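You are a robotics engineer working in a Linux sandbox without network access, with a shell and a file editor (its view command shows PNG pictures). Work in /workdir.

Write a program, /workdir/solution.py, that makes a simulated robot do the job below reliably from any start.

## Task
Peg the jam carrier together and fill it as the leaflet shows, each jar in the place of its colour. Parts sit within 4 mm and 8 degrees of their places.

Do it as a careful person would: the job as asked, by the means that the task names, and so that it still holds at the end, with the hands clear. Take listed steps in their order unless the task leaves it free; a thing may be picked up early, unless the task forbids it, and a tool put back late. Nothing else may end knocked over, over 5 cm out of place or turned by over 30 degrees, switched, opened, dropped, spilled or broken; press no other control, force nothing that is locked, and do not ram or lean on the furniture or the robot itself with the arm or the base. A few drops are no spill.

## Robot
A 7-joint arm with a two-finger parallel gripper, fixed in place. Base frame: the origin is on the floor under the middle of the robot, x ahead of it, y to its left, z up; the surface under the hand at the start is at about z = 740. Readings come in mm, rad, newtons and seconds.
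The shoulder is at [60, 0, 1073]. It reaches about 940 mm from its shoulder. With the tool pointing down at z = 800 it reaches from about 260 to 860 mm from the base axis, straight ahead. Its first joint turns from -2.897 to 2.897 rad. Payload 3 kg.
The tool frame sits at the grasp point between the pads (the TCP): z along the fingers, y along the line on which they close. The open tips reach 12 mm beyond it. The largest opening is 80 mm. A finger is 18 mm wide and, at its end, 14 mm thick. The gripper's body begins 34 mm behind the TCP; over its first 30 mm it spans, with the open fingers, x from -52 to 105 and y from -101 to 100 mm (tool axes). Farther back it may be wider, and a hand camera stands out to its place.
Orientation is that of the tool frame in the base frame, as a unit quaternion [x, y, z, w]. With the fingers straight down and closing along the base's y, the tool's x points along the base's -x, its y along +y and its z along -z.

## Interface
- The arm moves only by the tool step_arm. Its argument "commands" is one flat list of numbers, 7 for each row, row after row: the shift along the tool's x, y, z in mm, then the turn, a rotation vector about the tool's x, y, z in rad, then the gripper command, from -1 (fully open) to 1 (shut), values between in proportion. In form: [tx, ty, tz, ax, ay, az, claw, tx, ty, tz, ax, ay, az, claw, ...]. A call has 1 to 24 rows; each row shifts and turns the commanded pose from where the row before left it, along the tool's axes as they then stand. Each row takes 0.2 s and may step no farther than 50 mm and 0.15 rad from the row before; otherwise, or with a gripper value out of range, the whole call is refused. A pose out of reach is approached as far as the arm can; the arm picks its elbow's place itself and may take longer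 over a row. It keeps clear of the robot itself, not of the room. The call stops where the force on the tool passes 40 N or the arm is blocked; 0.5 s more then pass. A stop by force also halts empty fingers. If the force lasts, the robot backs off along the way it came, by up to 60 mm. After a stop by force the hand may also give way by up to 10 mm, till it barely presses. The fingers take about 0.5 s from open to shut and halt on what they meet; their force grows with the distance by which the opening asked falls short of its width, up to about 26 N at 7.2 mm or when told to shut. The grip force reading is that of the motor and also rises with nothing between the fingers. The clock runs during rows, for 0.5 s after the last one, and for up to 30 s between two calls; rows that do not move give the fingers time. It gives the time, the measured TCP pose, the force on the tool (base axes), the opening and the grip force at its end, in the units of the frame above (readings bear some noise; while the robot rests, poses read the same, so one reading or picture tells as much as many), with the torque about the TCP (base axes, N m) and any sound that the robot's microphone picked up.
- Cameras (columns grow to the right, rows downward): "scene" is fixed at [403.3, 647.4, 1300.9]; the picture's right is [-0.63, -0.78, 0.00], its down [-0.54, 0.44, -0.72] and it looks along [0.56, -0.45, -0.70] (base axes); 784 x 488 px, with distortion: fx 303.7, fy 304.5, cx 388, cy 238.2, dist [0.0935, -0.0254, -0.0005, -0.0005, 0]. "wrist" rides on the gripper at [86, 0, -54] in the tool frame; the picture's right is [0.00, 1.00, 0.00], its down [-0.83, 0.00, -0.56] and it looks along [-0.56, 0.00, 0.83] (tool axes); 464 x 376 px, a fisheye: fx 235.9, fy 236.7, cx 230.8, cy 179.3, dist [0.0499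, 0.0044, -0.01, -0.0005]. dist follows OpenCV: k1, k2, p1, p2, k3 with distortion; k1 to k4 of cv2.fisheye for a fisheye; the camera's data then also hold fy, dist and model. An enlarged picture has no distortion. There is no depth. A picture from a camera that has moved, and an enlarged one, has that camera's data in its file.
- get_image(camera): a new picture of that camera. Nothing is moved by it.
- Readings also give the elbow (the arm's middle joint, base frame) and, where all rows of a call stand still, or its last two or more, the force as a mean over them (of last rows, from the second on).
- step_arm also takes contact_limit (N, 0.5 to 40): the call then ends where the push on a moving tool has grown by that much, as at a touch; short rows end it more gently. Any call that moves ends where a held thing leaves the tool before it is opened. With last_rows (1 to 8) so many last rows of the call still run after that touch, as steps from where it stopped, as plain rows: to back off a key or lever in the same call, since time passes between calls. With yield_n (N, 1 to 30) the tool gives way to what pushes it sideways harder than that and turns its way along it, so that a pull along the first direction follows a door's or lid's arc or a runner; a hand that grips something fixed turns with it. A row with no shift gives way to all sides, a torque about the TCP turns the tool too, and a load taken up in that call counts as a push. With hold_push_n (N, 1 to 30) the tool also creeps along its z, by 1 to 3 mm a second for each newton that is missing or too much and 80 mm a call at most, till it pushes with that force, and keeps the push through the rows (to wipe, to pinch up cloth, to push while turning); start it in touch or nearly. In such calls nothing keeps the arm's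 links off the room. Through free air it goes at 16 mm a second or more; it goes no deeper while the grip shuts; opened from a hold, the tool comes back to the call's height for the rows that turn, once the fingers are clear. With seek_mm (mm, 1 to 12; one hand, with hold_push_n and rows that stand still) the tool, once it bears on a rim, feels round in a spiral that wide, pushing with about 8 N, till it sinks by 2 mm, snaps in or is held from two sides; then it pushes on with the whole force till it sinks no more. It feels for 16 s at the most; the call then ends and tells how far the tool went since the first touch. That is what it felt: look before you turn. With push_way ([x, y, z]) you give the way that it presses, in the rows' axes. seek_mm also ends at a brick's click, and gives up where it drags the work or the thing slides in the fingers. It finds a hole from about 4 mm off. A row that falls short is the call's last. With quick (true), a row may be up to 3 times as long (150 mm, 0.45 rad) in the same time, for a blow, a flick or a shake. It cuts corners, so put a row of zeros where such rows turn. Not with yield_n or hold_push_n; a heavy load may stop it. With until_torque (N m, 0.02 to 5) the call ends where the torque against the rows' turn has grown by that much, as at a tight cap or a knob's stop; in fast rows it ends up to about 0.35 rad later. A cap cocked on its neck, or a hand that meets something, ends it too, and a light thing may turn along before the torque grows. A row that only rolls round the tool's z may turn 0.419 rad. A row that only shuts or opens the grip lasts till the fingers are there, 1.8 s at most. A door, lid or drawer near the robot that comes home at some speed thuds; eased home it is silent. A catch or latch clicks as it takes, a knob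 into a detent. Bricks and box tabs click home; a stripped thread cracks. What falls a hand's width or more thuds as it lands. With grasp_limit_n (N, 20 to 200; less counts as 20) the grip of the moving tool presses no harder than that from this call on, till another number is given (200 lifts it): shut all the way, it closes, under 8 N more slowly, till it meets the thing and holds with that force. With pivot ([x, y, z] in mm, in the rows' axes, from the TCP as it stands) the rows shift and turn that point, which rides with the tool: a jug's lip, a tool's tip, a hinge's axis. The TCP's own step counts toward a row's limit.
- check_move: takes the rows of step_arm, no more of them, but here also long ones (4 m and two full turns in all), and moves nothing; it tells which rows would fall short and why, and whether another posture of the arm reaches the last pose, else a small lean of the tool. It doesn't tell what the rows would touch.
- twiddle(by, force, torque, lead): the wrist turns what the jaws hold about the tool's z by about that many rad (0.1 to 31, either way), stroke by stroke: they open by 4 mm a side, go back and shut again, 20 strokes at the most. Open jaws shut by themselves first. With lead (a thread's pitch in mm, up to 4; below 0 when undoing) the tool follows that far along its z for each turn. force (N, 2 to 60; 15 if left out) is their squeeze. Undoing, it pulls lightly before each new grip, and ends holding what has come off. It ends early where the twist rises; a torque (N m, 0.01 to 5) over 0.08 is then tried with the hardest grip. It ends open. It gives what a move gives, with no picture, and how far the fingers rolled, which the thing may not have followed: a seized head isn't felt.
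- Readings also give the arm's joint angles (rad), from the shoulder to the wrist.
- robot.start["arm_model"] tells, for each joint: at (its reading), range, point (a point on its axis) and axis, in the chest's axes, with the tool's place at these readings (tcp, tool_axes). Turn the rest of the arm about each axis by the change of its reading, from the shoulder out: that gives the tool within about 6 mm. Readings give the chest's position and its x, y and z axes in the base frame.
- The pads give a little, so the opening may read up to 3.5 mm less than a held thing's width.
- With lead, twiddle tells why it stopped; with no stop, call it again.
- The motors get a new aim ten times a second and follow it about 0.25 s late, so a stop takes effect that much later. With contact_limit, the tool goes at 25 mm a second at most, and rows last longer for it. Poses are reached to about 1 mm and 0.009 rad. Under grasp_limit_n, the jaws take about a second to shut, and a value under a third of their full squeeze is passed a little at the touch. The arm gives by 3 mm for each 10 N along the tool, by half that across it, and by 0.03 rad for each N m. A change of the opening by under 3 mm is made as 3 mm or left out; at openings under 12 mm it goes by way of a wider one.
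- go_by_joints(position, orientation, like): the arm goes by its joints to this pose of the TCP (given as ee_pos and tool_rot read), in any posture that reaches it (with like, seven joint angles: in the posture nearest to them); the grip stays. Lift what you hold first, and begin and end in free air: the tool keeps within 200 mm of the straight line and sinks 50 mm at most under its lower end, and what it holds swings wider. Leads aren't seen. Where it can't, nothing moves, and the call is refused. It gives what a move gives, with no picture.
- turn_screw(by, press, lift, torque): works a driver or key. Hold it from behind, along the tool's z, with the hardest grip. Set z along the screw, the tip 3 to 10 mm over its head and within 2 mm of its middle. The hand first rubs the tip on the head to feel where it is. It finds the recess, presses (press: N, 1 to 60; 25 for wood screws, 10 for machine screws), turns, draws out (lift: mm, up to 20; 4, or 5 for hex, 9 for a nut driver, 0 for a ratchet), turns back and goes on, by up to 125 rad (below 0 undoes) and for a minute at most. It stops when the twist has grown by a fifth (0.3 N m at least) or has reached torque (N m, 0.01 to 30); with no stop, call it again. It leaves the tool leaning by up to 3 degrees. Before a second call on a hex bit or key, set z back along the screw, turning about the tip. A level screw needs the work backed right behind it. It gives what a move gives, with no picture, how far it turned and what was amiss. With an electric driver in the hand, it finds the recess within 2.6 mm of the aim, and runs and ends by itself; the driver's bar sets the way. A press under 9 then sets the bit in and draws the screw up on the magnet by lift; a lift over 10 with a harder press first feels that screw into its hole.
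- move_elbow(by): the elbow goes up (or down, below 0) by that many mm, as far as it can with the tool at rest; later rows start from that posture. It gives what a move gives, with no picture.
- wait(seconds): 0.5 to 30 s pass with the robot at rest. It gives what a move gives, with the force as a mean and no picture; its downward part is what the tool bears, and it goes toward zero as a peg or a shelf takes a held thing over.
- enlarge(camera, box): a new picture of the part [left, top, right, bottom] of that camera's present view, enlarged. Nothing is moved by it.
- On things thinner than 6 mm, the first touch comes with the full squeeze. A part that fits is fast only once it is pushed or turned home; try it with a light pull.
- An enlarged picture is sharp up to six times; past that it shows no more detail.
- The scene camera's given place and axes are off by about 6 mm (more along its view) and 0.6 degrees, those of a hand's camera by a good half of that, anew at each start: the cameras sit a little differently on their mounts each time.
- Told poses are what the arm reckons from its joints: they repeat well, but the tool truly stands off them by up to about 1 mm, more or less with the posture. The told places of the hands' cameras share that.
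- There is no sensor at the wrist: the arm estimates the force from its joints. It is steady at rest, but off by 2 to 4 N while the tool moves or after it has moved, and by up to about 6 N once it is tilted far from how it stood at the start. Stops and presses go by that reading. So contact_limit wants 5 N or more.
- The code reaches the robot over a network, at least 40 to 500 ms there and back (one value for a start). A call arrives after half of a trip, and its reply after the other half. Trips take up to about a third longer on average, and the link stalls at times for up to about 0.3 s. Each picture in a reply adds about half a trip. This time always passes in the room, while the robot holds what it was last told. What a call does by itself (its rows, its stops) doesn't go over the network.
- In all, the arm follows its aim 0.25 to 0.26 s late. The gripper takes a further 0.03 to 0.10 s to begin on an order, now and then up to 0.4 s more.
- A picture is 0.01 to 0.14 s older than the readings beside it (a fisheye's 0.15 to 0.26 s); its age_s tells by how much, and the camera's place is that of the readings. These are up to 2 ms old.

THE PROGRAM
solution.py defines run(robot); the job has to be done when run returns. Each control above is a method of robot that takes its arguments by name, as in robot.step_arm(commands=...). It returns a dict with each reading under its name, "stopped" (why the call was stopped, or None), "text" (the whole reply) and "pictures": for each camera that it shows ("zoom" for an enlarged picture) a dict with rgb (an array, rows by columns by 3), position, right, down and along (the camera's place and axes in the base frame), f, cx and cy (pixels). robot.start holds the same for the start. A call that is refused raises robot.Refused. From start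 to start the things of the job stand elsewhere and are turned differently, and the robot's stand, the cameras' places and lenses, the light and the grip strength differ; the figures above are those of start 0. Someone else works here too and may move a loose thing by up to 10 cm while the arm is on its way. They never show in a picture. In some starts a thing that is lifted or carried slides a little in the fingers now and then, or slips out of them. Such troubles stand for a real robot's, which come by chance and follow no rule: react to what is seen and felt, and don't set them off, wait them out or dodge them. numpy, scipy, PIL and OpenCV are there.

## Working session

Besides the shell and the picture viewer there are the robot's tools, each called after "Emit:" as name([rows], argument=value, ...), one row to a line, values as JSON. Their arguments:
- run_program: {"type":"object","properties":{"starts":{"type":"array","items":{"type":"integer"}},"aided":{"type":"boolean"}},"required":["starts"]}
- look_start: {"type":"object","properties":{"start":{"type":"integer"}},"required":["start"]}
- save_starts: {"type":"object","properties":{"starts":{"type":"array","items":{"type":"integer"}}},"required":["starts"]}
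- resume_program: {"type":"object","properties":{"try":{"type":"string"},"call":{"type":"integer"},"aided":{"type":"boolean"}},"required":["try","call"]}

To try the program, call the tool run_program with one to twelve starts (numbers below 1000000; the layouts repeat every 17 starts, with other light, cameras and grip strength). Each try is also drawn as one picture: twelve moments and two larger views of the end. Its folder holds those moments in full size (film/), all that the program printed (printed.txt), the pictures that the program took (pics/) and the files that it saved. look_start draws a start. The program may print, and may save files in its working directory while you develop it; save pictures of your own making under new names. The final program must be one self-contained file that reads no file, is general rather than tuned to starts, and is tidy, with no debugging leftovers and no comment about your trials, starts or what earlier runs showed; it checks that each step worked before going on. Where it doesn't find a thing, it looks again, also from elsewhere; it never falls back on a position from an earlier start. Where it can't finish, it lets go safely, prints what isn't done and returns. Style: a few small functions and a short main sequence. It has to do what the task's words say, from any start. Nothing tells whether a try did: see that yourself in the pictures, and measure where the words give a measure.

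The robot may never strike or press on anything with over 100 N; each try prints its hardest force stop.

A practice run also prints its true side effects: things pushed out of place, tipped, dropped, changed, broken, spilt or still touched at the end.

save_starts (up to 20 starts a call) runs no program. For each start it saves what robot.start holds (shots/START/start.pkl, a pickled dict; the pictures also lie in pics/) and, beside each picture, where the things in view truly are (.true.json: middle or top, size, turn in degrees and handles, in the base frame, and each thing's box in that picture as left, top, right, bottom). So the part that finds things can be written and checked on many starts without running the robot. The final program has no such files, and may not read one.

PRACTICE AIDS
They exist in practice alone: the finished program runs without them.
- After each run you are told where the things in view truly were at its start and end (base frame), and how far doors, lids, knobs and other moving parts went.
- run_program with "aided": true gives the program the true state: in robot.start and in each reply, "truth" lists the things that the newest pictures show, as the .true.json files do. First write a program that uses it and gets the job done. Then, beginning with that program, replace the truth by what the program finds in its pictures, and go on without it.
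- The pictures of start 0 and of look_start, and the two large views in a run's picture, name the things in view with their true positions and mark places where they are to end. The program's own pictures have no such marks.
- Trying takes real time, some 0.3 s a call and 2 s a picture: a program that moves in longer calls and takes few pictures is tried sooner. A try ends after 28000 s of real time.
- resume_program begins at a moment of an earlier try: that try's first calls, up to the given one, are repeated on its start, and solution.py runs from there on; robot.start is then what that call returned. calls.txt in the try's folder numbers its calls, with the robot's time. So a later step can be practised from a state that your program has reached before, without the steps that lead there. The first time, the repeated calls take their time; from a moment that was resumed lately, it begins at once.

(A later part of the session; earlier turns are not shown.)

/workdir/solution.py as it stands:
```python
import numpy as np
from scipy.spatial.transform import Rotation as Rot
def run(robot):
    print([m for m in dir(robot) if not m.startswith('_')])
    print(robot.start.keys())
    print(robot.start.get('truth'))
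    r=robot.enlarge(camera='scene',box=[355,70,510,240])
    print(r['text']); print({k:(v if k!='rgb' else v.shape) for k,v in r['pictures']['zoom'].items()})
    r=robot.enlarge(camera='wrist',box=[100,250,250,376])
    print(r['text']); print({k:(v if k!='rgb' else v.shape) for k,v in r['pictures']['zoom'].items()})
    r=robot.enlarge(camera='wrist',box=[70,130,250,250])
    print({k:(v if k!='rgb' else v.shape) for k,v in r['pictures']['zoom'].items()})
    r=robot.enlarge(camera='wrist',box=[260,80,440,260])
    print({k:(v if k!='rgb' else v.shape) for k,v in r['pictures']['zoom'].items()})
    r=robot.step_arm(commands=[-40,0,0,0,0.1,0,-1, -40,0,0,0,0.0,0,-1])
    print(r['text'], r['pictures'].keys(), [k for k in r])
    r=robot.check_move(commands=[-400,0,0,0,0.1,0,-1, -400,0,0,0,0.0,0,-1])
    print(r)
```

Emit:
run_program(starts=[0], aided=true)

```text
start 0: the program ran to its end; ended at 2 s after 6 calls; force stops 0; side effects: none; picture: runs/003_start0/film.png
truly, at the start (base frame, mm): carrier trough middle [583.0, 99.0, 770.0], turned -91.0 degrees; end board middle [522.0, 511.0, 826.0], turned -93.0 degrees; short divider middle [517.0, 426.0, 763.0], turned -93.0 degrees; end board middle [519.0, 469.0, 826.0], turned -93.0 degrees; short divider middle [515.0, 386.0, 763.0], turned -93.0 degrees; long divider middle [512.0, 346.0, 763.0], turned -3.0 degrees; handle bar middle [468.0, -191.0, 746.0], turned -91.0 degrees; peg middle [455.0, 286.0, 766.0], turned 53.0 degrees; peg middle [568.0, 594.0, 766.0], turned 44.0 degrees; peg middle [516.0, 276.0, 766.0], turned -154.0 degrees; peg middle [814.0, 412.0, 766.0], turned 160.0 degrees; peg middle [673.0, 276.0, 766.0], turned 144.0 degrees; peg middle [707.0,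 306.0, 766.0], turned 98.0 degrees; strawberry jam jar middle [413.0, 83.0, 773.0], turned -170.0 degrees; strawberry jam jar middle [737.0, -209.0, 773.0], turned -100.0 degrees; peach jam jar middle [574.0, -199.0, 773.0], turned -63.0 degrees
truly, at the end (base frame, mm): carrier trough middle [583.0, 99.0, 770.0], turned -91.0 degrees; end board middle [522.0, 511.0, 826.0], turned -93.0 degrees; short divider middle [517.0, 426.0, 763.0], turned -93.0 degrees; end board middle [519.0, 469.0, 826.0], turned -93.0 degrees; short divider middle [515.0, 386.0, 763.0], turned -93.0 degrees; long divider middle [512.0, 346.0, 763.0], turned -3.0 degrees; handle bar middle [468.0, -191.0, 746.0], turned -91.0 degrees; peg middle [455.0, 286.0, 766.0], turned 53.0 degrees; peg middle [568.0, 594.0, 766.0], turned 44.0 degrees; peg middle [516.0, 276.0, 766.0], turned -154.0 degrees; peg middle [814.0, 412.0, 766.0], turned 160.0 degrees; peg middle [673.0, 276.0, 766.0], turned 144.0 degrees; peg middle [707.0, 306.0, 766.0], turned 98.0 degrees; strawberry jam jar middle [413.0, 83.0, 773.0], turned -170.0 degrees; strawberry jam jar middle [737.0, -209.0, 773.0], turned -100.0 degrees; peach jam jar middle [574.0, -199.0, 773.0], turned -63.0 degrees
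retched; short by 112.0 mm and 0.017 rad; no clear posture reaches the last pose from here)', 'would fall short': 'row 1, 2 (row 1: the arm is stretched; short by 112.0 mm and 0.017 rad; no clear posture reaches the last pose from here)', 'truth': [{'name': 'carrier trough', 'centre': [583.0, 99.0, 770.0], 'size': [292.0, 154.0, 60.0], 'yaw': -91.0, 'tilt': 0, 'foot_top_z': [740.0, 800.0]}, {'name': 'end board', 'centre': [522.0, 511.0, 826.0], 'size': [12.0, 154.0, 162.0], 'yaw': -93.0, 'tilt': 0, 'foot_top_z': [745.0, 907.0]}, {'name': 'short divider', 'centre': [517.0, 426.0, 763.0], 'size': [6.0, 141.0, 36.0], 'yaw': -93.0, 'tilt': 0, 'foot_top_z': [745.0, 781.0]}, {'name': 'end board', 'centre': [519.0, 469.0, 826.0], 'size': [12.0, 154.0, 162.0], 'yaw': -93.0, 'tilt': 0, 'foot_top_z': [745.0, 907.0]}, {'name': 'short divider', 'centre': [515.0, 386.0, 763.0], 'size': [6.0, 141.0, 36.0], 'yaw': -93.0, 'tilt': 0, 'foot_top_z': [745.0, 781.0]}, {'name': 'long divider', 'centre': [512.0, 346.0, 763.0], 'size': [202.0, 6.0, 36.0], 'yaw': -3.0, 'tilt': 0, 'foot_top_z': [745.0, 781.0]}, {'name': 'handle bar', 'centre': [468.0, -191.0, 746.0], 'size': [292.0, 22.0, 12.0], 'yaw': -91.0, 'tilt': 0, 'foot_top_z': [740.0, 752.0]}, {'name': 'peg', 'centre': [455.0, 286.0, 766.0], 'size': [15.0, 15.0, 53.0], 'yaw': 53.0, 'tilt': 0, 'foot_top_z': [740.0, 793.0]}, {'name': 'peg', 'centre': [568.0, 594.0, 766.0], 'size': [15.0, 15.0, 53.0], 'yaw': 44.0, 'tilt': 0, 'foot_top_z': [740.0, 793.0]}, {'name': 'peg', 'centre': [516.0, 276.0, 766.0], 'size': [15.0, 15.0, 53.0], 'yaw': -154.0, 'tilt': 0, 'foot_top_z': [740.0, 793.0]}, {'name': 'peg', 'centre': [814.0, 412.0, 766.0], 'size': [15.0, 15.0, 53.0], 'yaw': 160.0, 'tilt': 0, 'foot_top_z': [740.0, 793.0]}, {'name': 'peg', 'centre':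 [673.0, 276.0, 766.0], 'size': [15.0, 15.0, 53.0], 'yaw': 144.0, 'tilt': 0, 'foot_top_z': [740.0, 793.0]}, {'name': 'peg', 'centre': [707.0, 306.0, 766.0], 'size': [15.0, 15.0, 53.0], 'yaw': 98.0, 'tilt': 0, 'foot_top_z': [740.0, 793.0]}, {'name': 'strawberry jam jar', 'centre': [413.0, 83.0, 773.0], 'size': [55.0, 55.0, 66.0], 'yaw': -170.0, 'tilt': 0, 'foot_top_z': [740.0, 806.0]}, {'name': 'strawberry jam jar', 'centre': [737.0, -209.0, 773.0], 'size': [55.0, 55.0, 66.0], 'yaw': -100.0, 'tilt': 0, 'foot_top_z': [740.0, 806.0]}, {'name': 'peach jam jar', 'centre': [574.0, -199.0, 773.0], 'size': [55.0, 55.0, 66.0], 'yaw': -63.0, 'tilt': 0, 'foot_top_z': [740.0, 806.0]}], 'pictures': {}}
```

```bash
cd /workdir; cut -c1-700 runs/003_start0/printed.txt | grep -v "^\[{'name" | head -70; ls runs/003_start0 runs/003_start0/*; cat runs/003_start0/calls.txt | cut -c1-200
```

```text
['Refused', 'start']
dict_keys(['stopped', 'text', 'clock', 'ee_pos', 'tool_rot', 'wrist_force', 'torque', 'grip_width', 'finger_force', 'joint angles', 'elbow', 'chest position', 'chest axes', 'truth', 'pictures', 'arm_model'])
2.96 times; it has an f, cx and cy of its own
{'position': array([ 403.3,  647.4, 1300.9]), 'right': array([-0.6266, -0.7794,  0.    ]), 'down': array([-0.5436,  0.437 , -0.7166]), 'along': array([ 0.5585, -0.449 , -0.6975]), 'f': 897.7, 'cx': 262.7, 'cy': 482.9, 'age_s': 0.067, 'rgb': (488, 784, 3)}
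2.20 times; it has an f, cx and cy of its own
{'position': array([ 319.3,  241.2, 1117.9]), 'right': array([0.0026, 1.    , 0.0019]), 'down': array([ 0.8276, -0.0032,  0.5613]), 'along': array([ 0.5613,  0.    , -0.8276]), 'f': 519.1, 'cx': 410.6, 'cy': -155.8, 'age_s': 0.246, 'rgb': (464, 464, 3)}
{'position': array([ 319.3,  241.2, 1117.9]), 'right': array([0.0026, 1.    , 0.0018]), 'down': array([ 0.8276, -0.0032,  0.5613]), 'along': array([ 0.5613,  0.    , -0.8276]), 'f': 517.9, 'cx': 420.4, 'cy': 202.9, 'age_s': 0.226, 'rgb': (464, 464, 3)}
{'position': array([ 319.2,  241.2, 1117.8]), 'right': array([0.0025, 1.    , 0.0018]), 'down': array([ 0.8277, -0.0031,  0.5612]), 'along': array([ 0.5612,  0.    , -0.8277]), 'f': 413.9, 'cx': -51.6, 'cy': 257.3, 'age_s': 0.249, 'rgb': (464, 464, 3)}
clock: 1.4
ee_pos: [485.3, 241.4, 1059.3]
tool_rot: [0.0, 0.999, 0.0, -0.051]
wrist_force: [-1.2, 1.5, 0.5]
torque: [0.1, -0.13, -0.06]
grip_width: 79.9
finger_force: 0.0
joint angles: [0.564, -0.112, -0.063, 2.213, 0.047, 1.129, 0.48]
elbow: [102.0, 20.1, 1396.1]
joints allow a turn about the tool's z of: [1.571, -4.189]
chest position: [0.1, -0.1, 1072.9]
chest axes: [[1.0, 0.0, 0.0], [0.0, 1.0, 0.0], [0.0, 0.0, 1.0]] dict_keys([]) ['stopped', 'text', 'clock', 'ee_pos', 'tool_rot', 'wrist_force', 'torque', 'grip_width', 'finger_force', 'joint angles', 'elbow', "joints allow a turn about the tool's z of", 'chest position', 'chest axes', 'truth', 'pictures']
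{'stopped': None, 'text': 'would fall short: row 1, 2 (row 1: the arm is stretched; short by 112.0 mm and 0.017 rad; no clear posture reaches the last pose from here)', 'would fall short': 'row 1, 2 (row 1: the arm is stretched; short by 112.0 mm and 0.017 rad; no clear posture reaches the last pose from here)', 'truth': [{'name': 'carrier trough', 'centre': [583.0, 99.0, 770.0], 'size': [292.0, 154.0, 60.0], 'yaw': -91.0, 'tilt': 0, 'foot_top_z': [740.0, 800.0]}, {'name': 'end board', 'centre': [522.0, 511.0, 826.0], 'size': [12.0, 154.0, 162.0], 'yaw': -93.0, 'tilt': 0, 'foot_top_z': [745.0, 907.0]}, {'name': 'short divider', 'centre': [517.0, 426.0, 763.0], 'size': [6.0, 141.0, 36.0], 'ya
runs/003_start0/calls.txt
runs/003_start0/film.png
runs/003_start0/printed.txt
runs/003_start0/solution.py

runs/003_start0:
calls.txt
film
film.png
pics
printed.txt
solution.py

runs/003_start0/film:
00_0s.png
01_0s.png
02_0s.png
03_0s.png
04_0s.png
05_0s.png
06_2s.png
07_2s.png
08_2s.png
09_2s.png
10_2s.png
11_2s.png

runs/003_start0/pics:
000_scene.json
000_scene.png
000_wrist.json
000_wrist.png
001_zoom.json
001_zoom.png
002_zoom.json
002_zoom.png
003_zoom.json
003_zoom.png
004_zoom.json
004_zoom.png
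1 0.0 s enlarge
2 0.1 s enlarge
3 0.2 s enlarge
4 0.3 s enlarge
5 1.4 s step_arm
6 1.5 s check_move
```

View /workdir/runs/003_start0/pics/001_zoom.png

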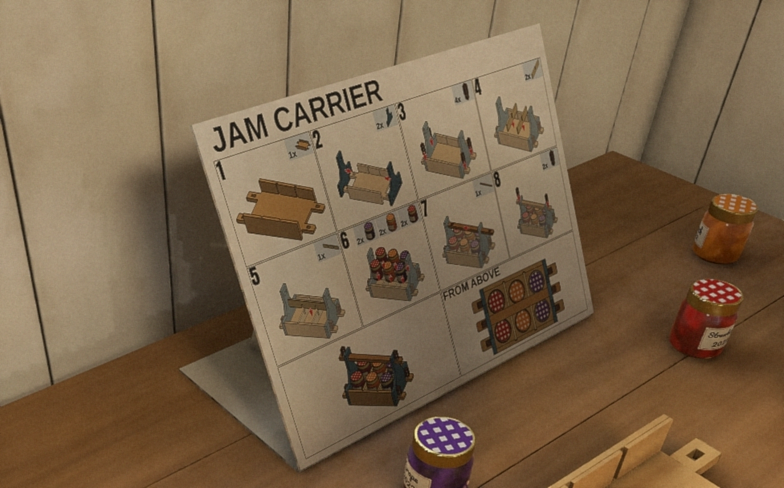

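View /workdir/runs/003_start0/pics/003_zoom.png

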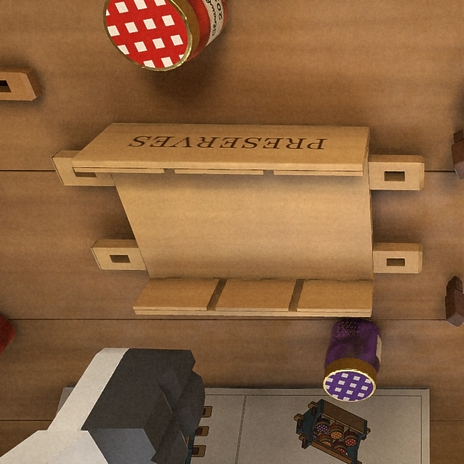

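View /workdir/runs/003_start0/pics/004_zoom.png

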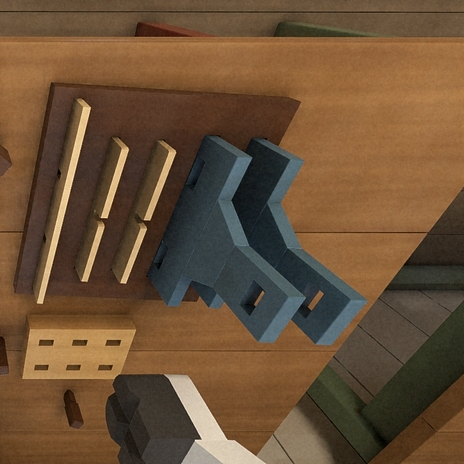

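View /workdir/runs/003_start0/film.png

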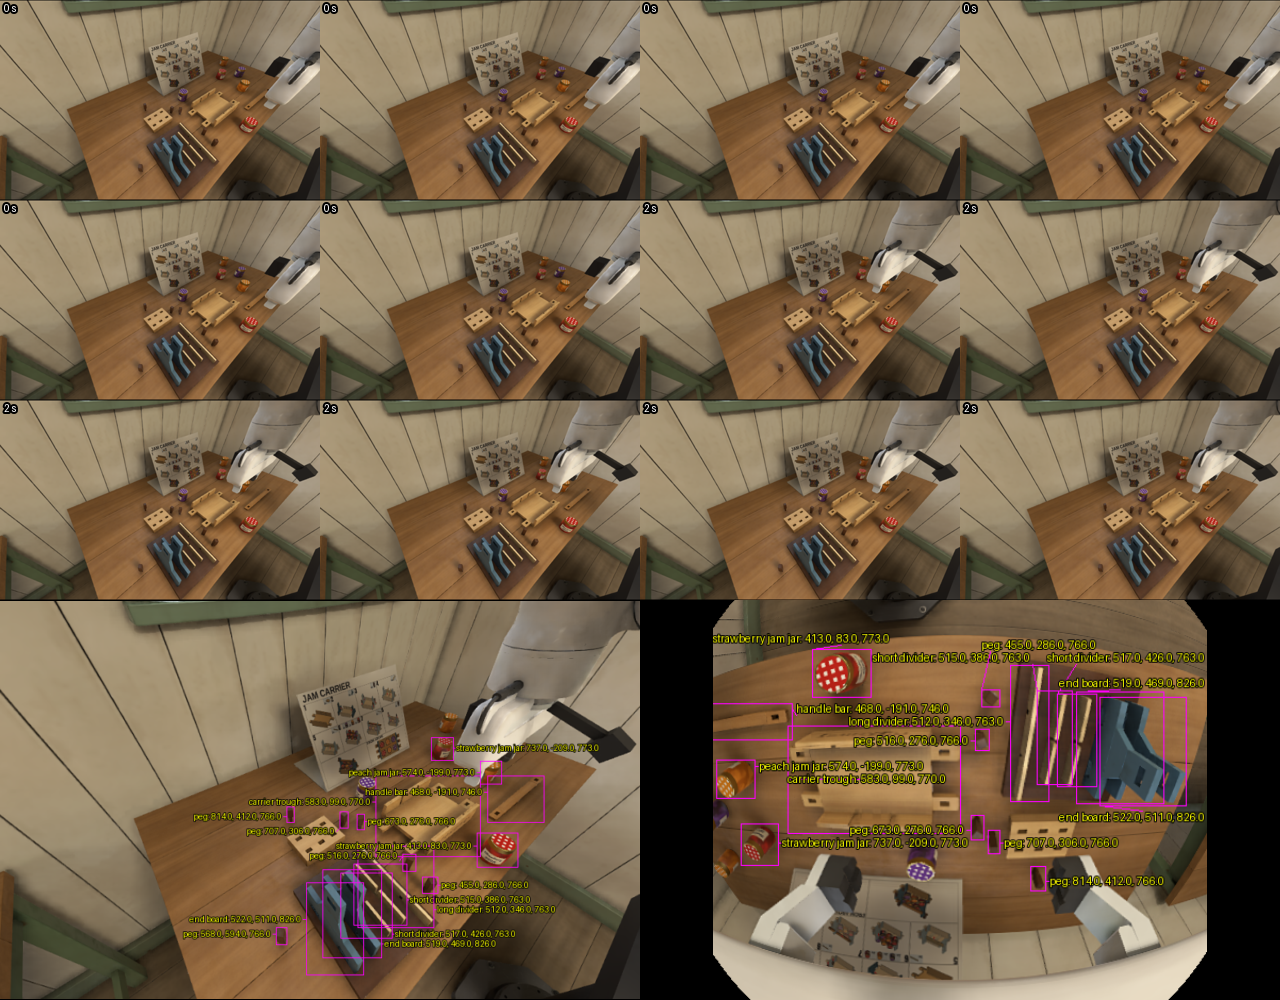

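```bash
cd /workdir; mkdir -p dev; cat > dev/base.py <<'E'
import numpy as np, cv2, pickle
from scipy.spatial.transform import Rotation as Rot
def Rdown(yaw):
    c,s=np.cos(yaw),np.sin(yaw)
    return np.array([[-c,-s,0],[-s,c,0],[0,0,-1.]])
class A:
    def __init__(s,robot):
        s.r=robot; s.last=robot.start; s.claw=-1
    @property
    def p(s): return np.array(s.last['ee_pos'],float)
    @property
    def R(s): return Rot.from_quat(s.last['tool_rot']).as_matrix()
    def go(s,p,R=None,step=40,**kw):
        p=np.array(p,float); R=s.R if R is None else R
        p0,R0=s.p,s.R
        rv=Rot.from_matrix(R0.T@R).as_rotvec()
        n=int(max(1,np.ceil(np.linalg.norm(p-p0)/step),np.ceil(np.linalg.norm(rv)/0.14)))
        rows=[]
        for i in range(n):
            Ri=R0@Rot.from_rotvec(rv*i/n).as_matrix()
            rows.append(list(Ri.T@(p-p0)/n)+list(rv/n)+[s.claw])
        for i in range(0,n,24):
            s.last=s.r.step_arm(commands=[float(x) for r in rows[i:i+24] for x in r],**kw)
            if s.last['stopped']: print('STOP',s.last['stopped']); break
        return s.last
    def look(s,target,dist,yaw,pitch):
        # camera looks along heading yaw, pitch below horizontal
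        a=np.array([np.cos(yaw)*np.cos(pitch),np.sin(yaw)*np.cos(pitch),-np.sin(pitch)])
        r=np.array([-np.sin(yaw),np.cos(yaw),0]); d=np.cross(a,r)
        Ct=np.array([[0,1,0],[-0.828,0,-0.561],[-0.561,0,0.828]]).T
        R=np.column_stack([r,d,a])@Ct.T
        R=Rot.from_matrix(R).as_matrix()
        s.go(np.array(target)-dist*a-R@np.array([86,0,-54]),R)
E
cat dev/base.py > solution.py; cat >> solution.py <<'E'
def run(robot):
    # scene zooms of leaflet
    for b in ([370,110,440,170],[425,90,495,150],[385,150,455,215],[440,135,510,200]):
        robot.enlarge(camera='scene',box=b)
E
```

```text
(no output)
```

Emit:
run_program(starts=[0])

```text
start 0: the program ran to its end; ended at 0 s after 4 calls; force stops 0; side effects: none; picture: runs/004_start0/film.png
truly, at the start (base frame, mm): carrier trough middle [583.0, 99.0, 770.0], turned -91.0 degrees; end board middle [522.0, 511.0, 826.0], turned -93.0 degrees; short divider middle [517.0, 426.0, 763.0], turned -93.0 degrees; end board middle [519.0, 469.0, 826.0], turned -93.0 degrees; short divider middle [515.0, 386.0, 763.0], turned -93.0 degrees; long divider middle [512.0, 346.0, 763.0], turned -3.0 degrees; handle bar middle [468.0, -191.0, 746.0], turned -91.0 degrees; peg middle [455.0, 286.0, 766.0], turned 53.0 degrees; peg middle [568.0, 594.0, 766.0], turned 44.0 degrees; peg middle [516.0, 276.0, 766.0], turned -154.0 degrees; peg middle [814.0, 412.0, 766.0], turned 160.0 degrees; peg middle [673.0, 276.0, 766.0], turned 144.0 degrees; peg middle [707.0, 306.0, 766.0], turned 98.0 degrees; strawberry jam jar middle [413.0, 83.0, 773.0], turned -170.0 degrees; strawberry jam jar middle [737.0, -209.0, 773.0], turned -100.0 degrees; peach jam jar middle [574.0,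 -199.0, 773.0], turned -63.0 degrees
truly, at the end (base frame, mm): carrier trough middle [583.0, 99.0, 770.0], turned -91.0 degrees; end board middle [522.0, 511.0, 826.0], turned -93.0 degrees; short divider middle [517.0, 426.0, 763.0], turned -93.0 degrees; end board middle [519.0, 469.0, 826.0], turned -93.0 degrees; short divider middle [515.0, 386.0, 763.0], turned -93.0 degrees; long divider middle [512.0, 346.0, 763.0], turned -3.0 degrees; handle bar middle [468.0, -191.0, 746.0], turned -91.0 degrees; peg middle [455.0, 286.0, 766.0], turned 53.0 degrees; peg middle [568.0, 594.0, 766.0], turned 44.0 degrees; peg middle [516.0, 276.0, 766.0], turned -154.0 degrees; peg middle [814.0, 412.0, 766.0], turned 160.0 degrees; peg middle [673.0, 276.0, 766.0], turned 144.0 degrees; peg middle [707.0, 306.0, 766.0], turned 98.0 degrees; strawberry jam jar middle [413.0, 83.0, 773.0], turned -170.0 degrees; strawberry jam jar middle [737.0, -209.0, 773.0], turned -100.0 degrees; peach jam jar middle [574.0, -199.0, 773.0], turned -63.0 degrees
```

```bash
cd /workdir; cat > dev/util.py <<'E'
import numpy as np, cv2, json, pickle, glob
from PIL import Image
def load(path):
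    c=json.load(open(path.replace('.png','.json')))
    c={k:(np.array(v) if isinstance(v,list) else v) for k,v in c.items()}
    c['rgb']=np.array(Image.open(path).convert('RGB'))
    return c
def axes(c):
    M=np.array([c['right'],c['down'],c['along']],float)
    u,_,v=np.linalg.svd(M); return u@v
def proj(c,P):
    q=(np.asarray(P,float)-c['position'])@axes(c).T
    x,y,z=q[...,0],q[...,1],q[...,2]
    m=c.get('model')
    if m=='fisheye':
        r=np.hypot(x,y)+1e-9; t=np.arctan2(r,z); k=c['dist']
        td=t*(1+k[0]*t**2+k[1]*t**4+k[2]*t**6+k[3]*t**8); x,y=x/r*td,y/r*td
    else:
        x,y=x/z,y/z
        if m=='radial':
            k=c['dist']; r2=x*x+y*y; g=1+k[0]*r2+k[1]*r2**2+k[4]*r2**3
            x,y=x*g+2*k[2]*x*y+k[3]*(r2+2*x*x),y*g+k[2]*(r2+2*y*y)+2*k[3]*x*y
    return np.stack([c['f']*x+c['cx'],c.get('fy',c['f'])*y+c['cy']],-1)
def ray(c,uv):
    uv=np.asarray(uv,float).reshape(-1,1,2)
    K=np.array([[c['f'],0,c['cx']],[0,c.get('fy',c['f']),c['cy']],[0,0,1]])
    m=c.get('model')
    if m=='fisheye': n=cv2.fisheye.undistortPoints(uv,K,np.array(c['dist'],float))
    else: n=cv2.undistortPoints(uv,K,np.array(c['dist'],float) if m else None)
    n=n.reshape(-1,2); d=np.c_[n,np.ones(len(n))]@axes(c)
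    return d/np.linalg.norm(d,axis=1)[:,None]
def onz(c,uv,z):
    d=ray(c,uv); return c['position']+d*((z-c['position'][2])/d[:,2])[:,None]
def mont(ims,out,cols=2,scale=1):
    ims=[np.array(Image.open(i).convert('RGB')) if isinstance(i,str) else i for i in ims]
    h=max(i.shape[0] for i in ims); w=max(i.shape[1] for i in ims)
    W=np.zeros((h*((len(ims)+cols-1)//cols),w*cols,3),np.uint8)
    for k,i in enumerate(ims):
        if i.ndim==2: i=np.dstack([i]*3)
        W[h*(k//cols):h*(k//cols)+i.shape[0],w*(k%cols):w*(k%cols)+i.shape[1]]=i
    if scale!=1: W=cv2.resize(W,None,fx=scale,fy=scale,interpolation=cv2.INTER_AREA if scale<1 else cv2.INTER_CUBIC)
    Image.fromarray(W).save(out)
E
cd dev; python3 -c "
from util import *
c=load('../runs/003_start0/pics/001_zoom.png')
print(onz(c,[[302,470],[594,316],[180,371]],740))
mont(sorted(glob.glob('../runs/004_start0/pics/*zoom.png')),'../m.png')
"
```

```text
[[ 843.14467553  247.93995329  740.        ]
 [ 829.07953134 -165.61931763  740.        ]
 [1034.12569774  249.27036455  740.        ]]
```

View /workdir/m.png

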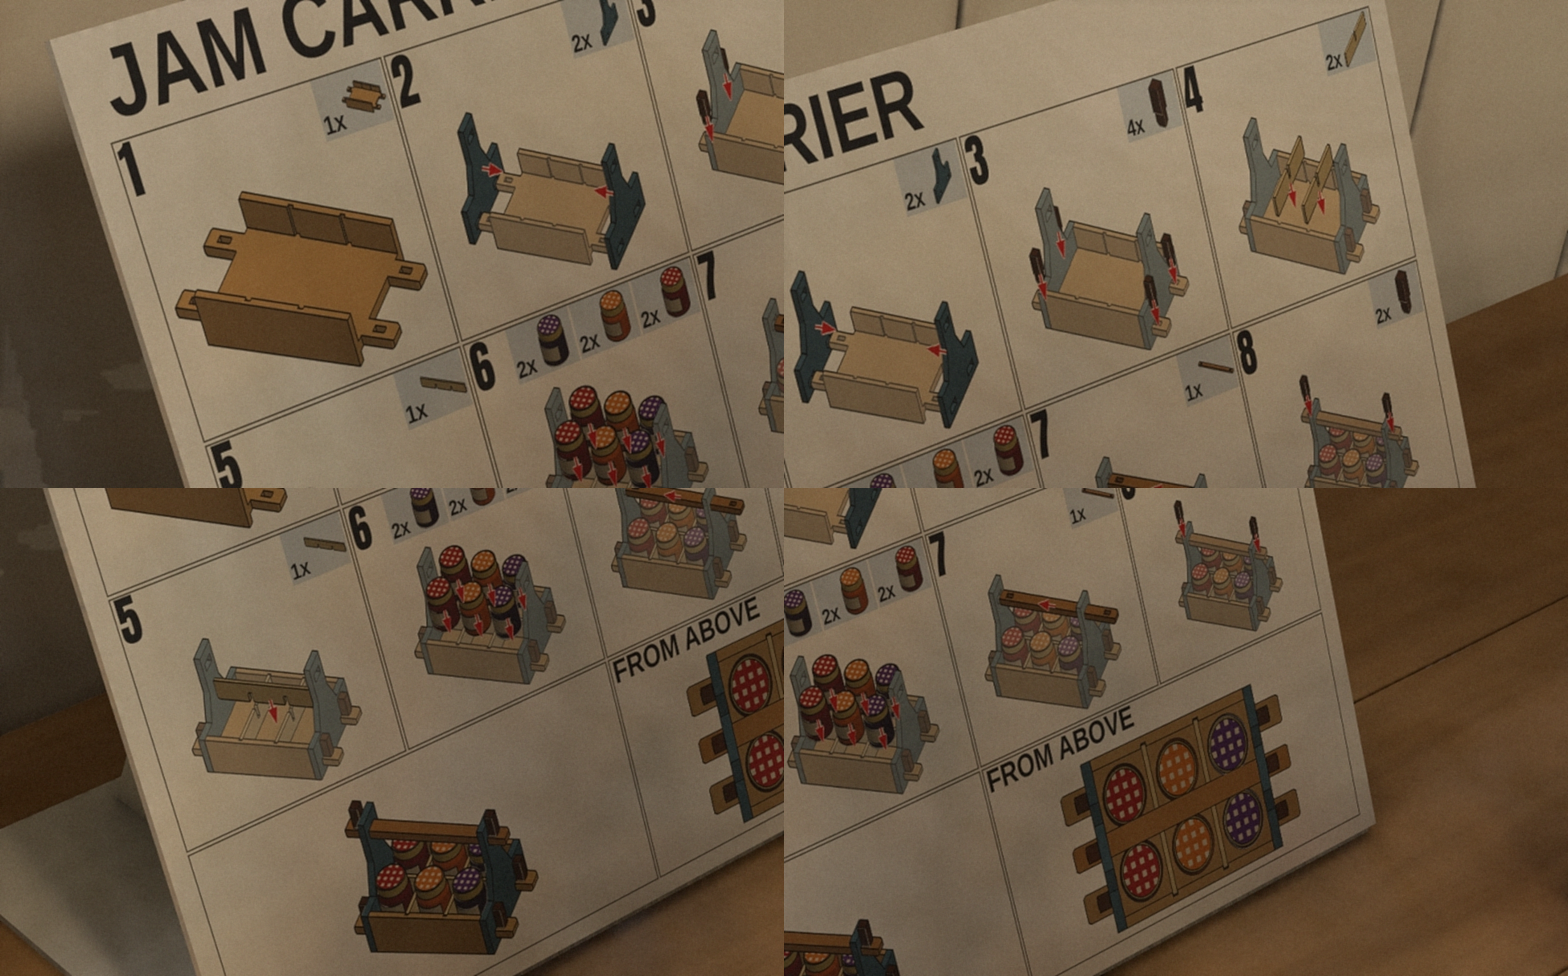

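```bash
cd /workdir; cat >> dev/base.py <<'E'
    def zoom(s,half=60,c=(231,170)):
        return s.r.enlarge(camera='wrist',box=[c[0]-half,c[1]-half,c[0]+half,c[1]+half])['pictures']['zoom']
E
cat dev/base.py > solution.py; cat >> solution.py <<'E'
def run(robot):
    a=A(robot); d=np.radians
    def shot(t,dist,yaw,pitch,half,up=True):
        a.look(t,dist,d(yaw),d(pitch)); robot.wait(seconds=0.6); a.zoom(half,(231,179-max(0,half-60))); print(t,a.p,a.last['joint angles'])
    shot([583,99,770],380,0,90,100)      #1 trough top
    shot([583,220,760],250,0,90,80)      #2 tenons top
    shot([583,220,760],280,-45,45,80)    #3
    shot([583,99,770],380,0,45,100)      #4
    shot([516,276,766],250,0,45,40)      #5 peg
    shot([455,286,766],250,53,45,40)      #6 peg
    shot([455,286,766],250,0,90,40)      #7 peg
    shot([519,469,826],330,87,40,70)     #8 board
    shot([512,346,763],330,87,45,80)     #9 divider
    shot([515,420,763],380,87,90,80)     #10 rack top
    shot([515,420,763],380,0,50,80)     #11 rack side
    a.go([450,0,1050],Rdown(0))
    shot([468,-100,746],250,0,90,60)     #12 bar
    shot([413,83,773],250,0,45,50)     #13 jar
    shot([583,99,770],380,-150,60,100)      #14 far side
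E
```

```text
(no output)
```

Emit:
run_program(starts=[0])

```text
start 0: the program ran to its end; ended at 52 s after 43 calls; force stops 0; side effects: none; picture: runs/005_start0/film.png
truly, at the start (base frame, mm): carrier trough middle [583.0, 99.0, 770.0], turned -91.0 degrees; end board middle [522.0, 511.0, 826.0], turned -93.0 degrees; short divider middle [517.0, 426.0, 763.0], turned -93.0 degrees; end board middle [519.0, 469.0, 826.0], turned -93.0 degrees; short divider middle [515.0, 386.0, 763.0], turned -93.0 degrees; long divider middle [512.0, 346.0, 763.0], turned -3.0 degrees; handle bar middle [468.0, -191.0, 746.0], turned -91.0 degrees; peg middle [455.0, 286.0, 766.0], turned 53.0 degrees; peg middle [568.0, 594.0, 766.0], turned 44.0 degrees; peg middle [516.0, 276.0, 766.0], turned -154.0 degrees; peg middle [814.0, 412.0, 766.0], turned 160.0 degrees; peg middle [673.0, 276.0, 766.0], turned 144.0 degrees; peg middle [707.0, 306.0, 766.0], turned 98.0 degrees; strawberry jam jar middle [413.0, 83.0, 773.0], turned -170.0 degrees; strawberry jam jar middle [737.0, -209.0, 773.0], turned -100.0 degrees; peach jam jar middle [574.0, -199.0, 773.0], turned -63.0 degrees
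truly, at the end (base frame, mm): carrier trough middle [583.0, 99.0, 770.0], turned -91.0 degrees; end board middle [522.0, 511.0, 826.0], turned -93.0 degrees; short divider middle [517.0, 426.0, 763.0], turned -93.0 degrees; end board middle [519.0, 469.0, 826.0], turned -93.0 degrees; short divider middle [515.0, 386.0, 763.0], turned -93.0 degrees; long divider middle [512.0, 346.0, 763.0], turned -3.0 degrees; handle bar middle [468.0, -191.0, 746.0], turned -91.0 degrees; peg middle [455.0, 286.0, 766.0], turned 53.0 degrees; peg middle [568.0, 594.0, 766.0], turned 44.0 degrees; peg middle [516.0, 276.0, 766.0], turned -154.0 degrees; peg middle [814.0, 412.0, 766.0], turned 160.0 degrees; peg middle [673.0, 276.0, 766.0], turned 144.0 degrees; peg middle [707.0, 306.0, 766.0], turned 98.0 degrees; strawberry jam jar middle [413.0, 83.0, 773.0], turned -170.0 degrees; strawberry jam jar middle [737.0, -209.0, 773.0], turned -100.0 degrees; peach jam jar middle [574.0, -199.0, 773.0], turned -63.0 degrees
[583, 99, 770] [ 623.8   98.4 1056.6] [0.321, 0.504, -0.239, 1.375, 0.164, 1.869, 0.075]
[583, 220, 760] [624.6 220.6 917.1] [0.421, 0.716, -0.145, 1.388, 0.25, 1.627, 0.22]
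[583, 220, 760] [509.6 293.2 921.5] [0.974, 0.187, -0.36, 2.279, -0.204, 0.668, 1.567]
[583, 99, 770] [ 408.8   99.  1000.7] [0.787, -0.649, -0.553, 2.847, -0.555, 0.756, 0.688]
[516, 276, 766] [435.2 276.  905.4] [1.037, 0.009, -0.403, 2.606, -0.291, 0.389, 0.899]
[455, 286, 766] [405.4 220.  906.7] [1.173, -0.18, -0.665, 2.808, -0.124, 0.3, -0.311]
[455, 286, 766] [496.2 285.5 922.2] [1.026, 0.499, -0.611, 1.848, 0.492, 1.492, 0.204]
[519, 469, 826] [ 510.9  312.8 1010.5] [1.075, 0.009, -0.513, 2.274, 0.351, 0.721, -1.203]
[512, 346, 763] [505.  207.5 959.4] [0.97, -0.04, -0.567, 2.45, 0.253, 0.66, -1.312]
[515, 420, 763] [ 515.9  461.8 1049.5] [1.173, 0.75, -0.443, 1.073, -0.101, 1.822, -0.75]
[515, 420, 763] [ 362.3  419.2 1009.3] [1.522, -0.054, -0.553, 2.311, -0.15, 0.819, 1.066]
[468, -100, 746] [508.6 -99.  904.1] [1.953, -0.644, -2.035, 2.033, -0.559, 1.506, 0.255]
[413, 83, 773] [346.6  64.7 911.1] [0.967, -0.805, -1.025, 3.033, -1.072, 0.792, 0.927]
[583, 99, 770] [ 667.1  148.9 1034.7] [1.353, 1.358, -1.784, 1.784, 1.379, 1.691, 2.068]
```

```bash
cd /workdir/dev; python3 -c "
from util import *
f=sorted(glob.glob('../runs/005_start0/pics/*zoom.png')); print(f)
mont(f[:6],'../m.png',3); mont(f[6:],'../m2.png',4)
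"
```

```text
['../runs/005_start0/pics/003_zoom.png', '../runs/005_start0/pics/007_zoom.png', '../runs/005_start0/pics/010_zoom.png', '../runs/005_start0/pics/014_zoom.png', '../runs/005_start0/pics/017_zoom.png', '../runs/005_start0/pics/021_zoom.png', '../runs/005_start0/pics/024_zoom.png', '../runs/005_start0/pics/028_zoom.png', '../runs/005_start0/pics/031_zoom.png', '../runs/005_start0/pics/035_zoom.png', '../runs/005_start0/pics/039_zoom.png', '../runs/005_start0/pics/044_zoom.png', '../runs/005_start0/pics/047_zoom.png', '../runs/005_start0/pics/051_zoom.png']
```

View /workdir/m.png

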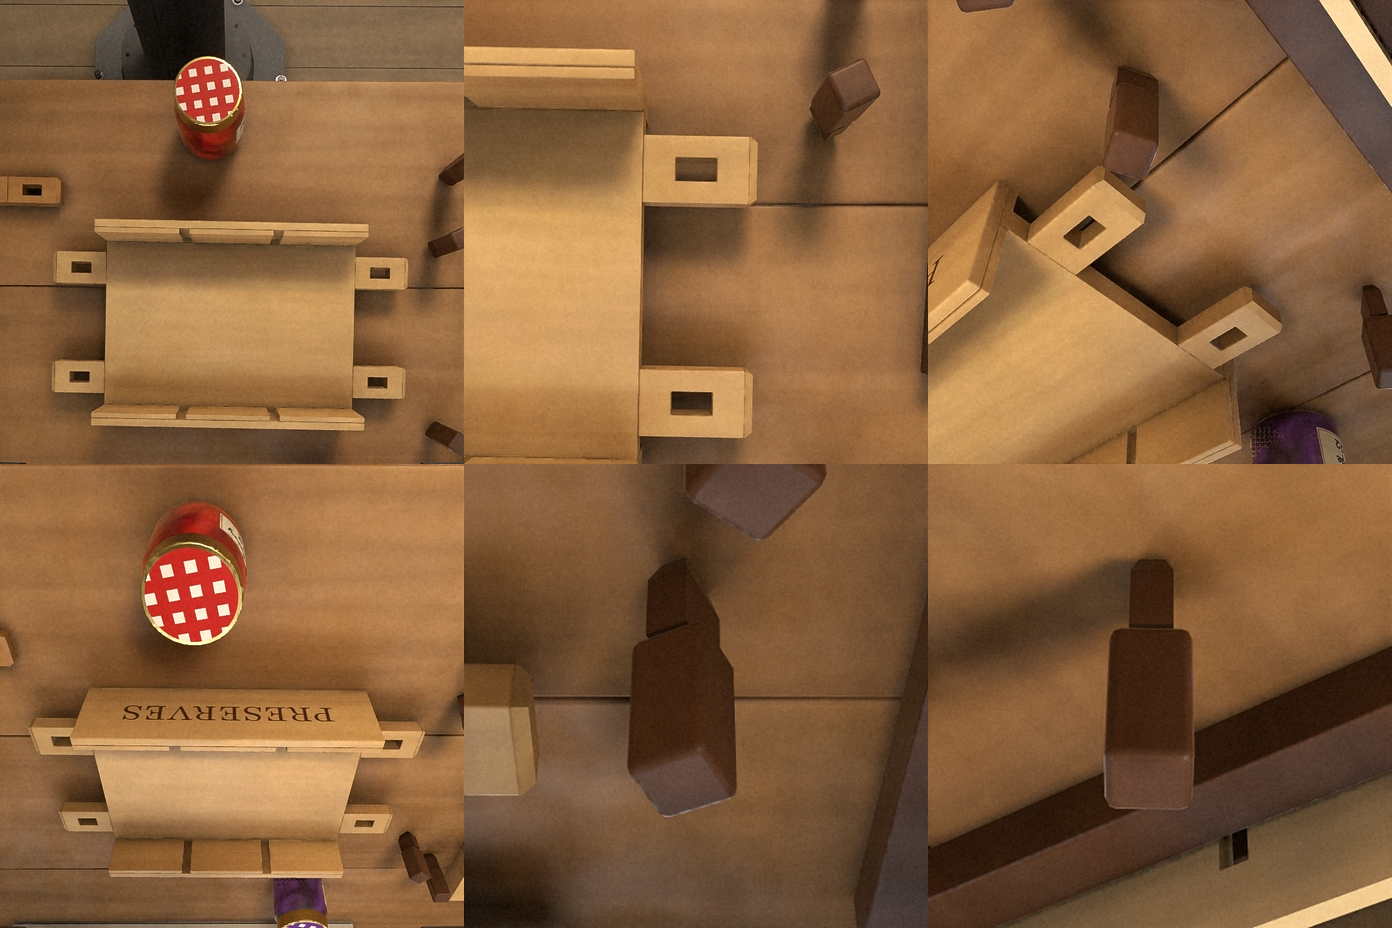

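View /workdir/m2.png

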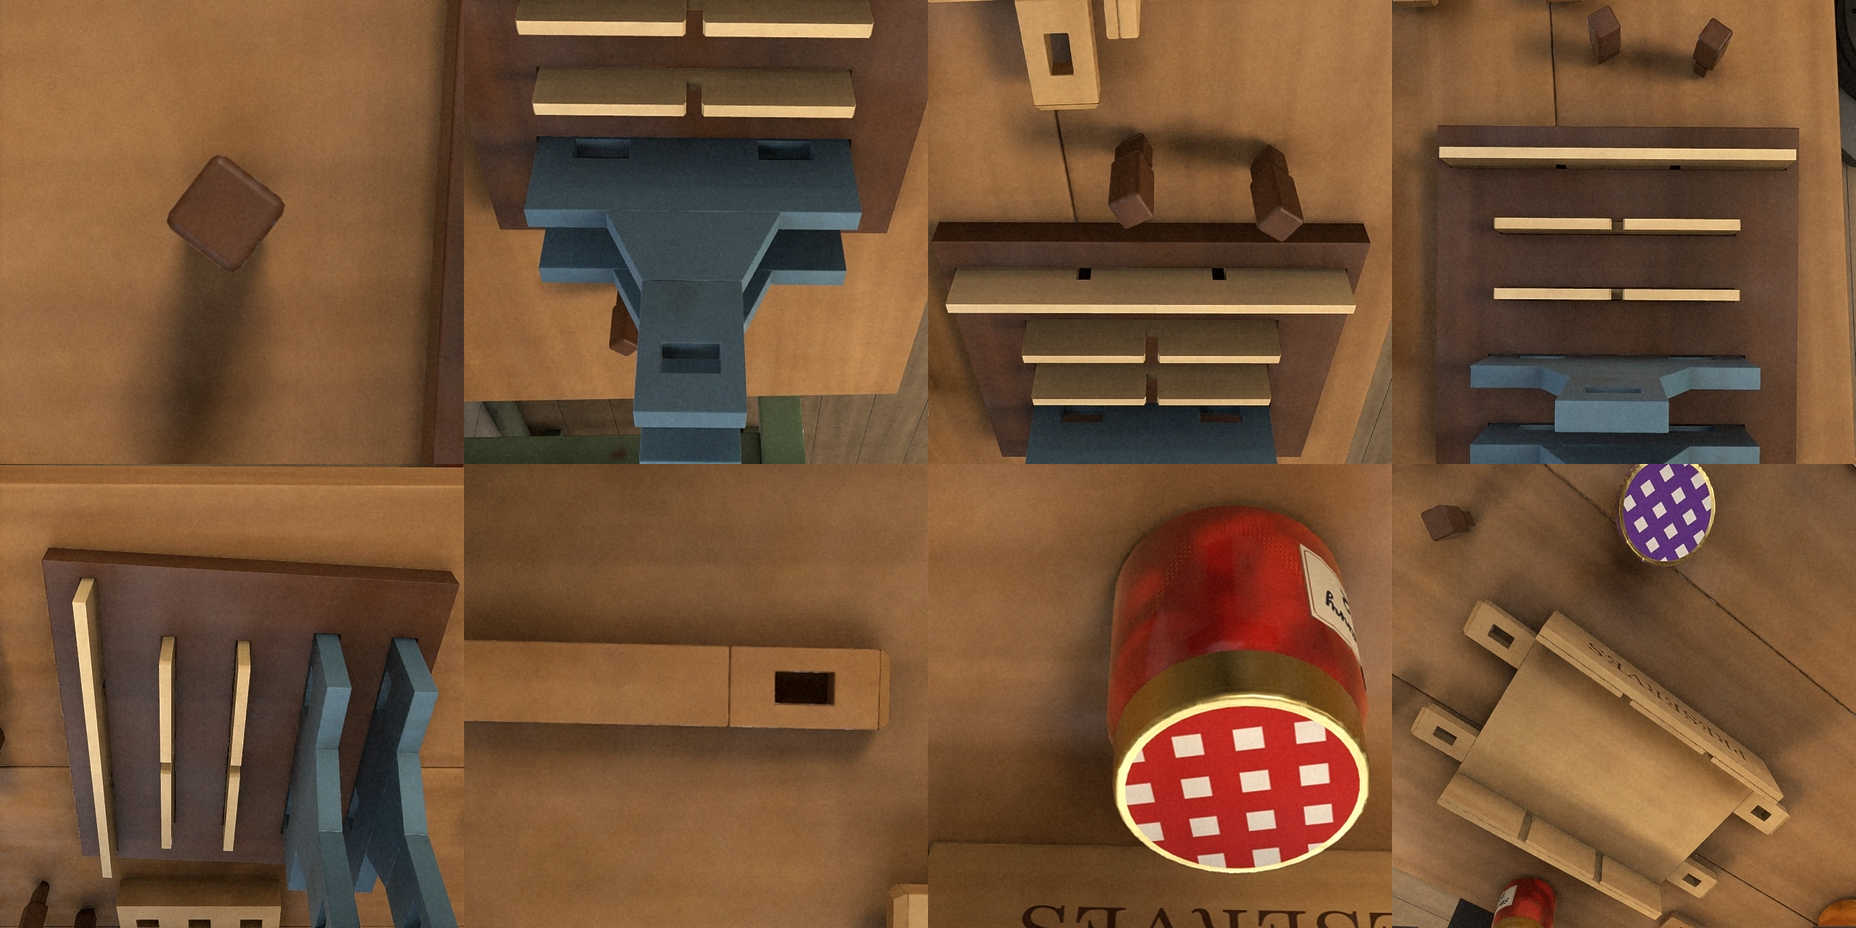

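```bash
cd /workdir/dev; cat >> util.py <<'E'
def frame(x,y,z,deg):
    T=np.eye(4); a=np.radians(deg); T[:2,:2]=[[np.cos(a),-np.sin(a)],[np.sin(a),np.cos(a)]]; T[:3,3]=x,y,z; return T
def ortho(c,T,ua,va,ur,vr,w,res=0.25,grid=10):
    us=np.arange(ur[0],ur[1],res); vs=np.arange(vr[1],vr[0],-res)
    U,V=np.meshgrid(us,vs); P=np.full(U.shape+(3,),float(w)); P[...,ua]=U; P[...,va]=V
    uv=proj(c,P@T[:3,:3].T+T[:3,3]).astype(np.float32)
    im=cv2.remap(c['rgb'],uv[...,0],uv[...,1],cv2.INTER_CUBIC)
    if grid:
        for g in range(-400,400,grid):
            if ur[0]<g<ur[1]:
                x=int(round((g-ur[0])/res)); im[::4,x]=(0,255,255); cv2.putText(im,str(g),(x-8,10),0,0.3,(255,255,255))
            if vr[0]<g<vr[1]:
                y=int(round((vr[1]-g)/res)); im[y,::4]=(0,255,255); cv2.putText(im,str(g),(0,y+3),0,0.3,(255,255,255))
    return im
def tri(obs):
    A=np.zeros((3,3)); b=np.zeros(3)
    for c,uv in obs:
        d=ray(c,uv)[0]; M=np.eye(3)-np.outer(d,d); A+=M; b+=M@c['position']
    return np.linalg.solve(A,b)
E
python3 -c "
from util import *
f=[load(p) for p in sorted(glob.glob('../runs/005_start0/pics/*zoom.png'))]
T=frame(583,99,740,-91); Ti=np.linalg.inv(T)
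for o in ([(f[1],(676-464,157)),(f[2],(1086-928,215))],[(f[1],(635-464,50)),(f[3],(384,744-464))],[(f[0],(370,268)),(f[3],(384,740-464)),(f[1],(676-464,157))]):
    print((Ti@np.r_[tri(o),1])[:3])
B=frame(519,469,745,-93)
mont([ortho(f[1],T,0,1,(-160,-60),(-85,85),26),ortho(f[7],B,1,2,(-85,85),(0,170),6)],'../m.png')
mont([ortho(f[8],frame(512,346,745,-3),0,2,(-110,110),(-5,45),-3,0.2),ortho(f[7],frame(517,426,745,-93),1,2,(-110,110),(-5,45),3,0.2),ortho(f[11],frame(468,-191,740,-91),0,1,(-160,60),(-25,25),12,0.2)],'../m2.png',1)
"
```

```text
[-117.24208401  -53.80242504    9.18707815]
[-99.47451585 -82.53069717  61.83938644]
[-114.20248656  -55.5124214    23.84866149]
```

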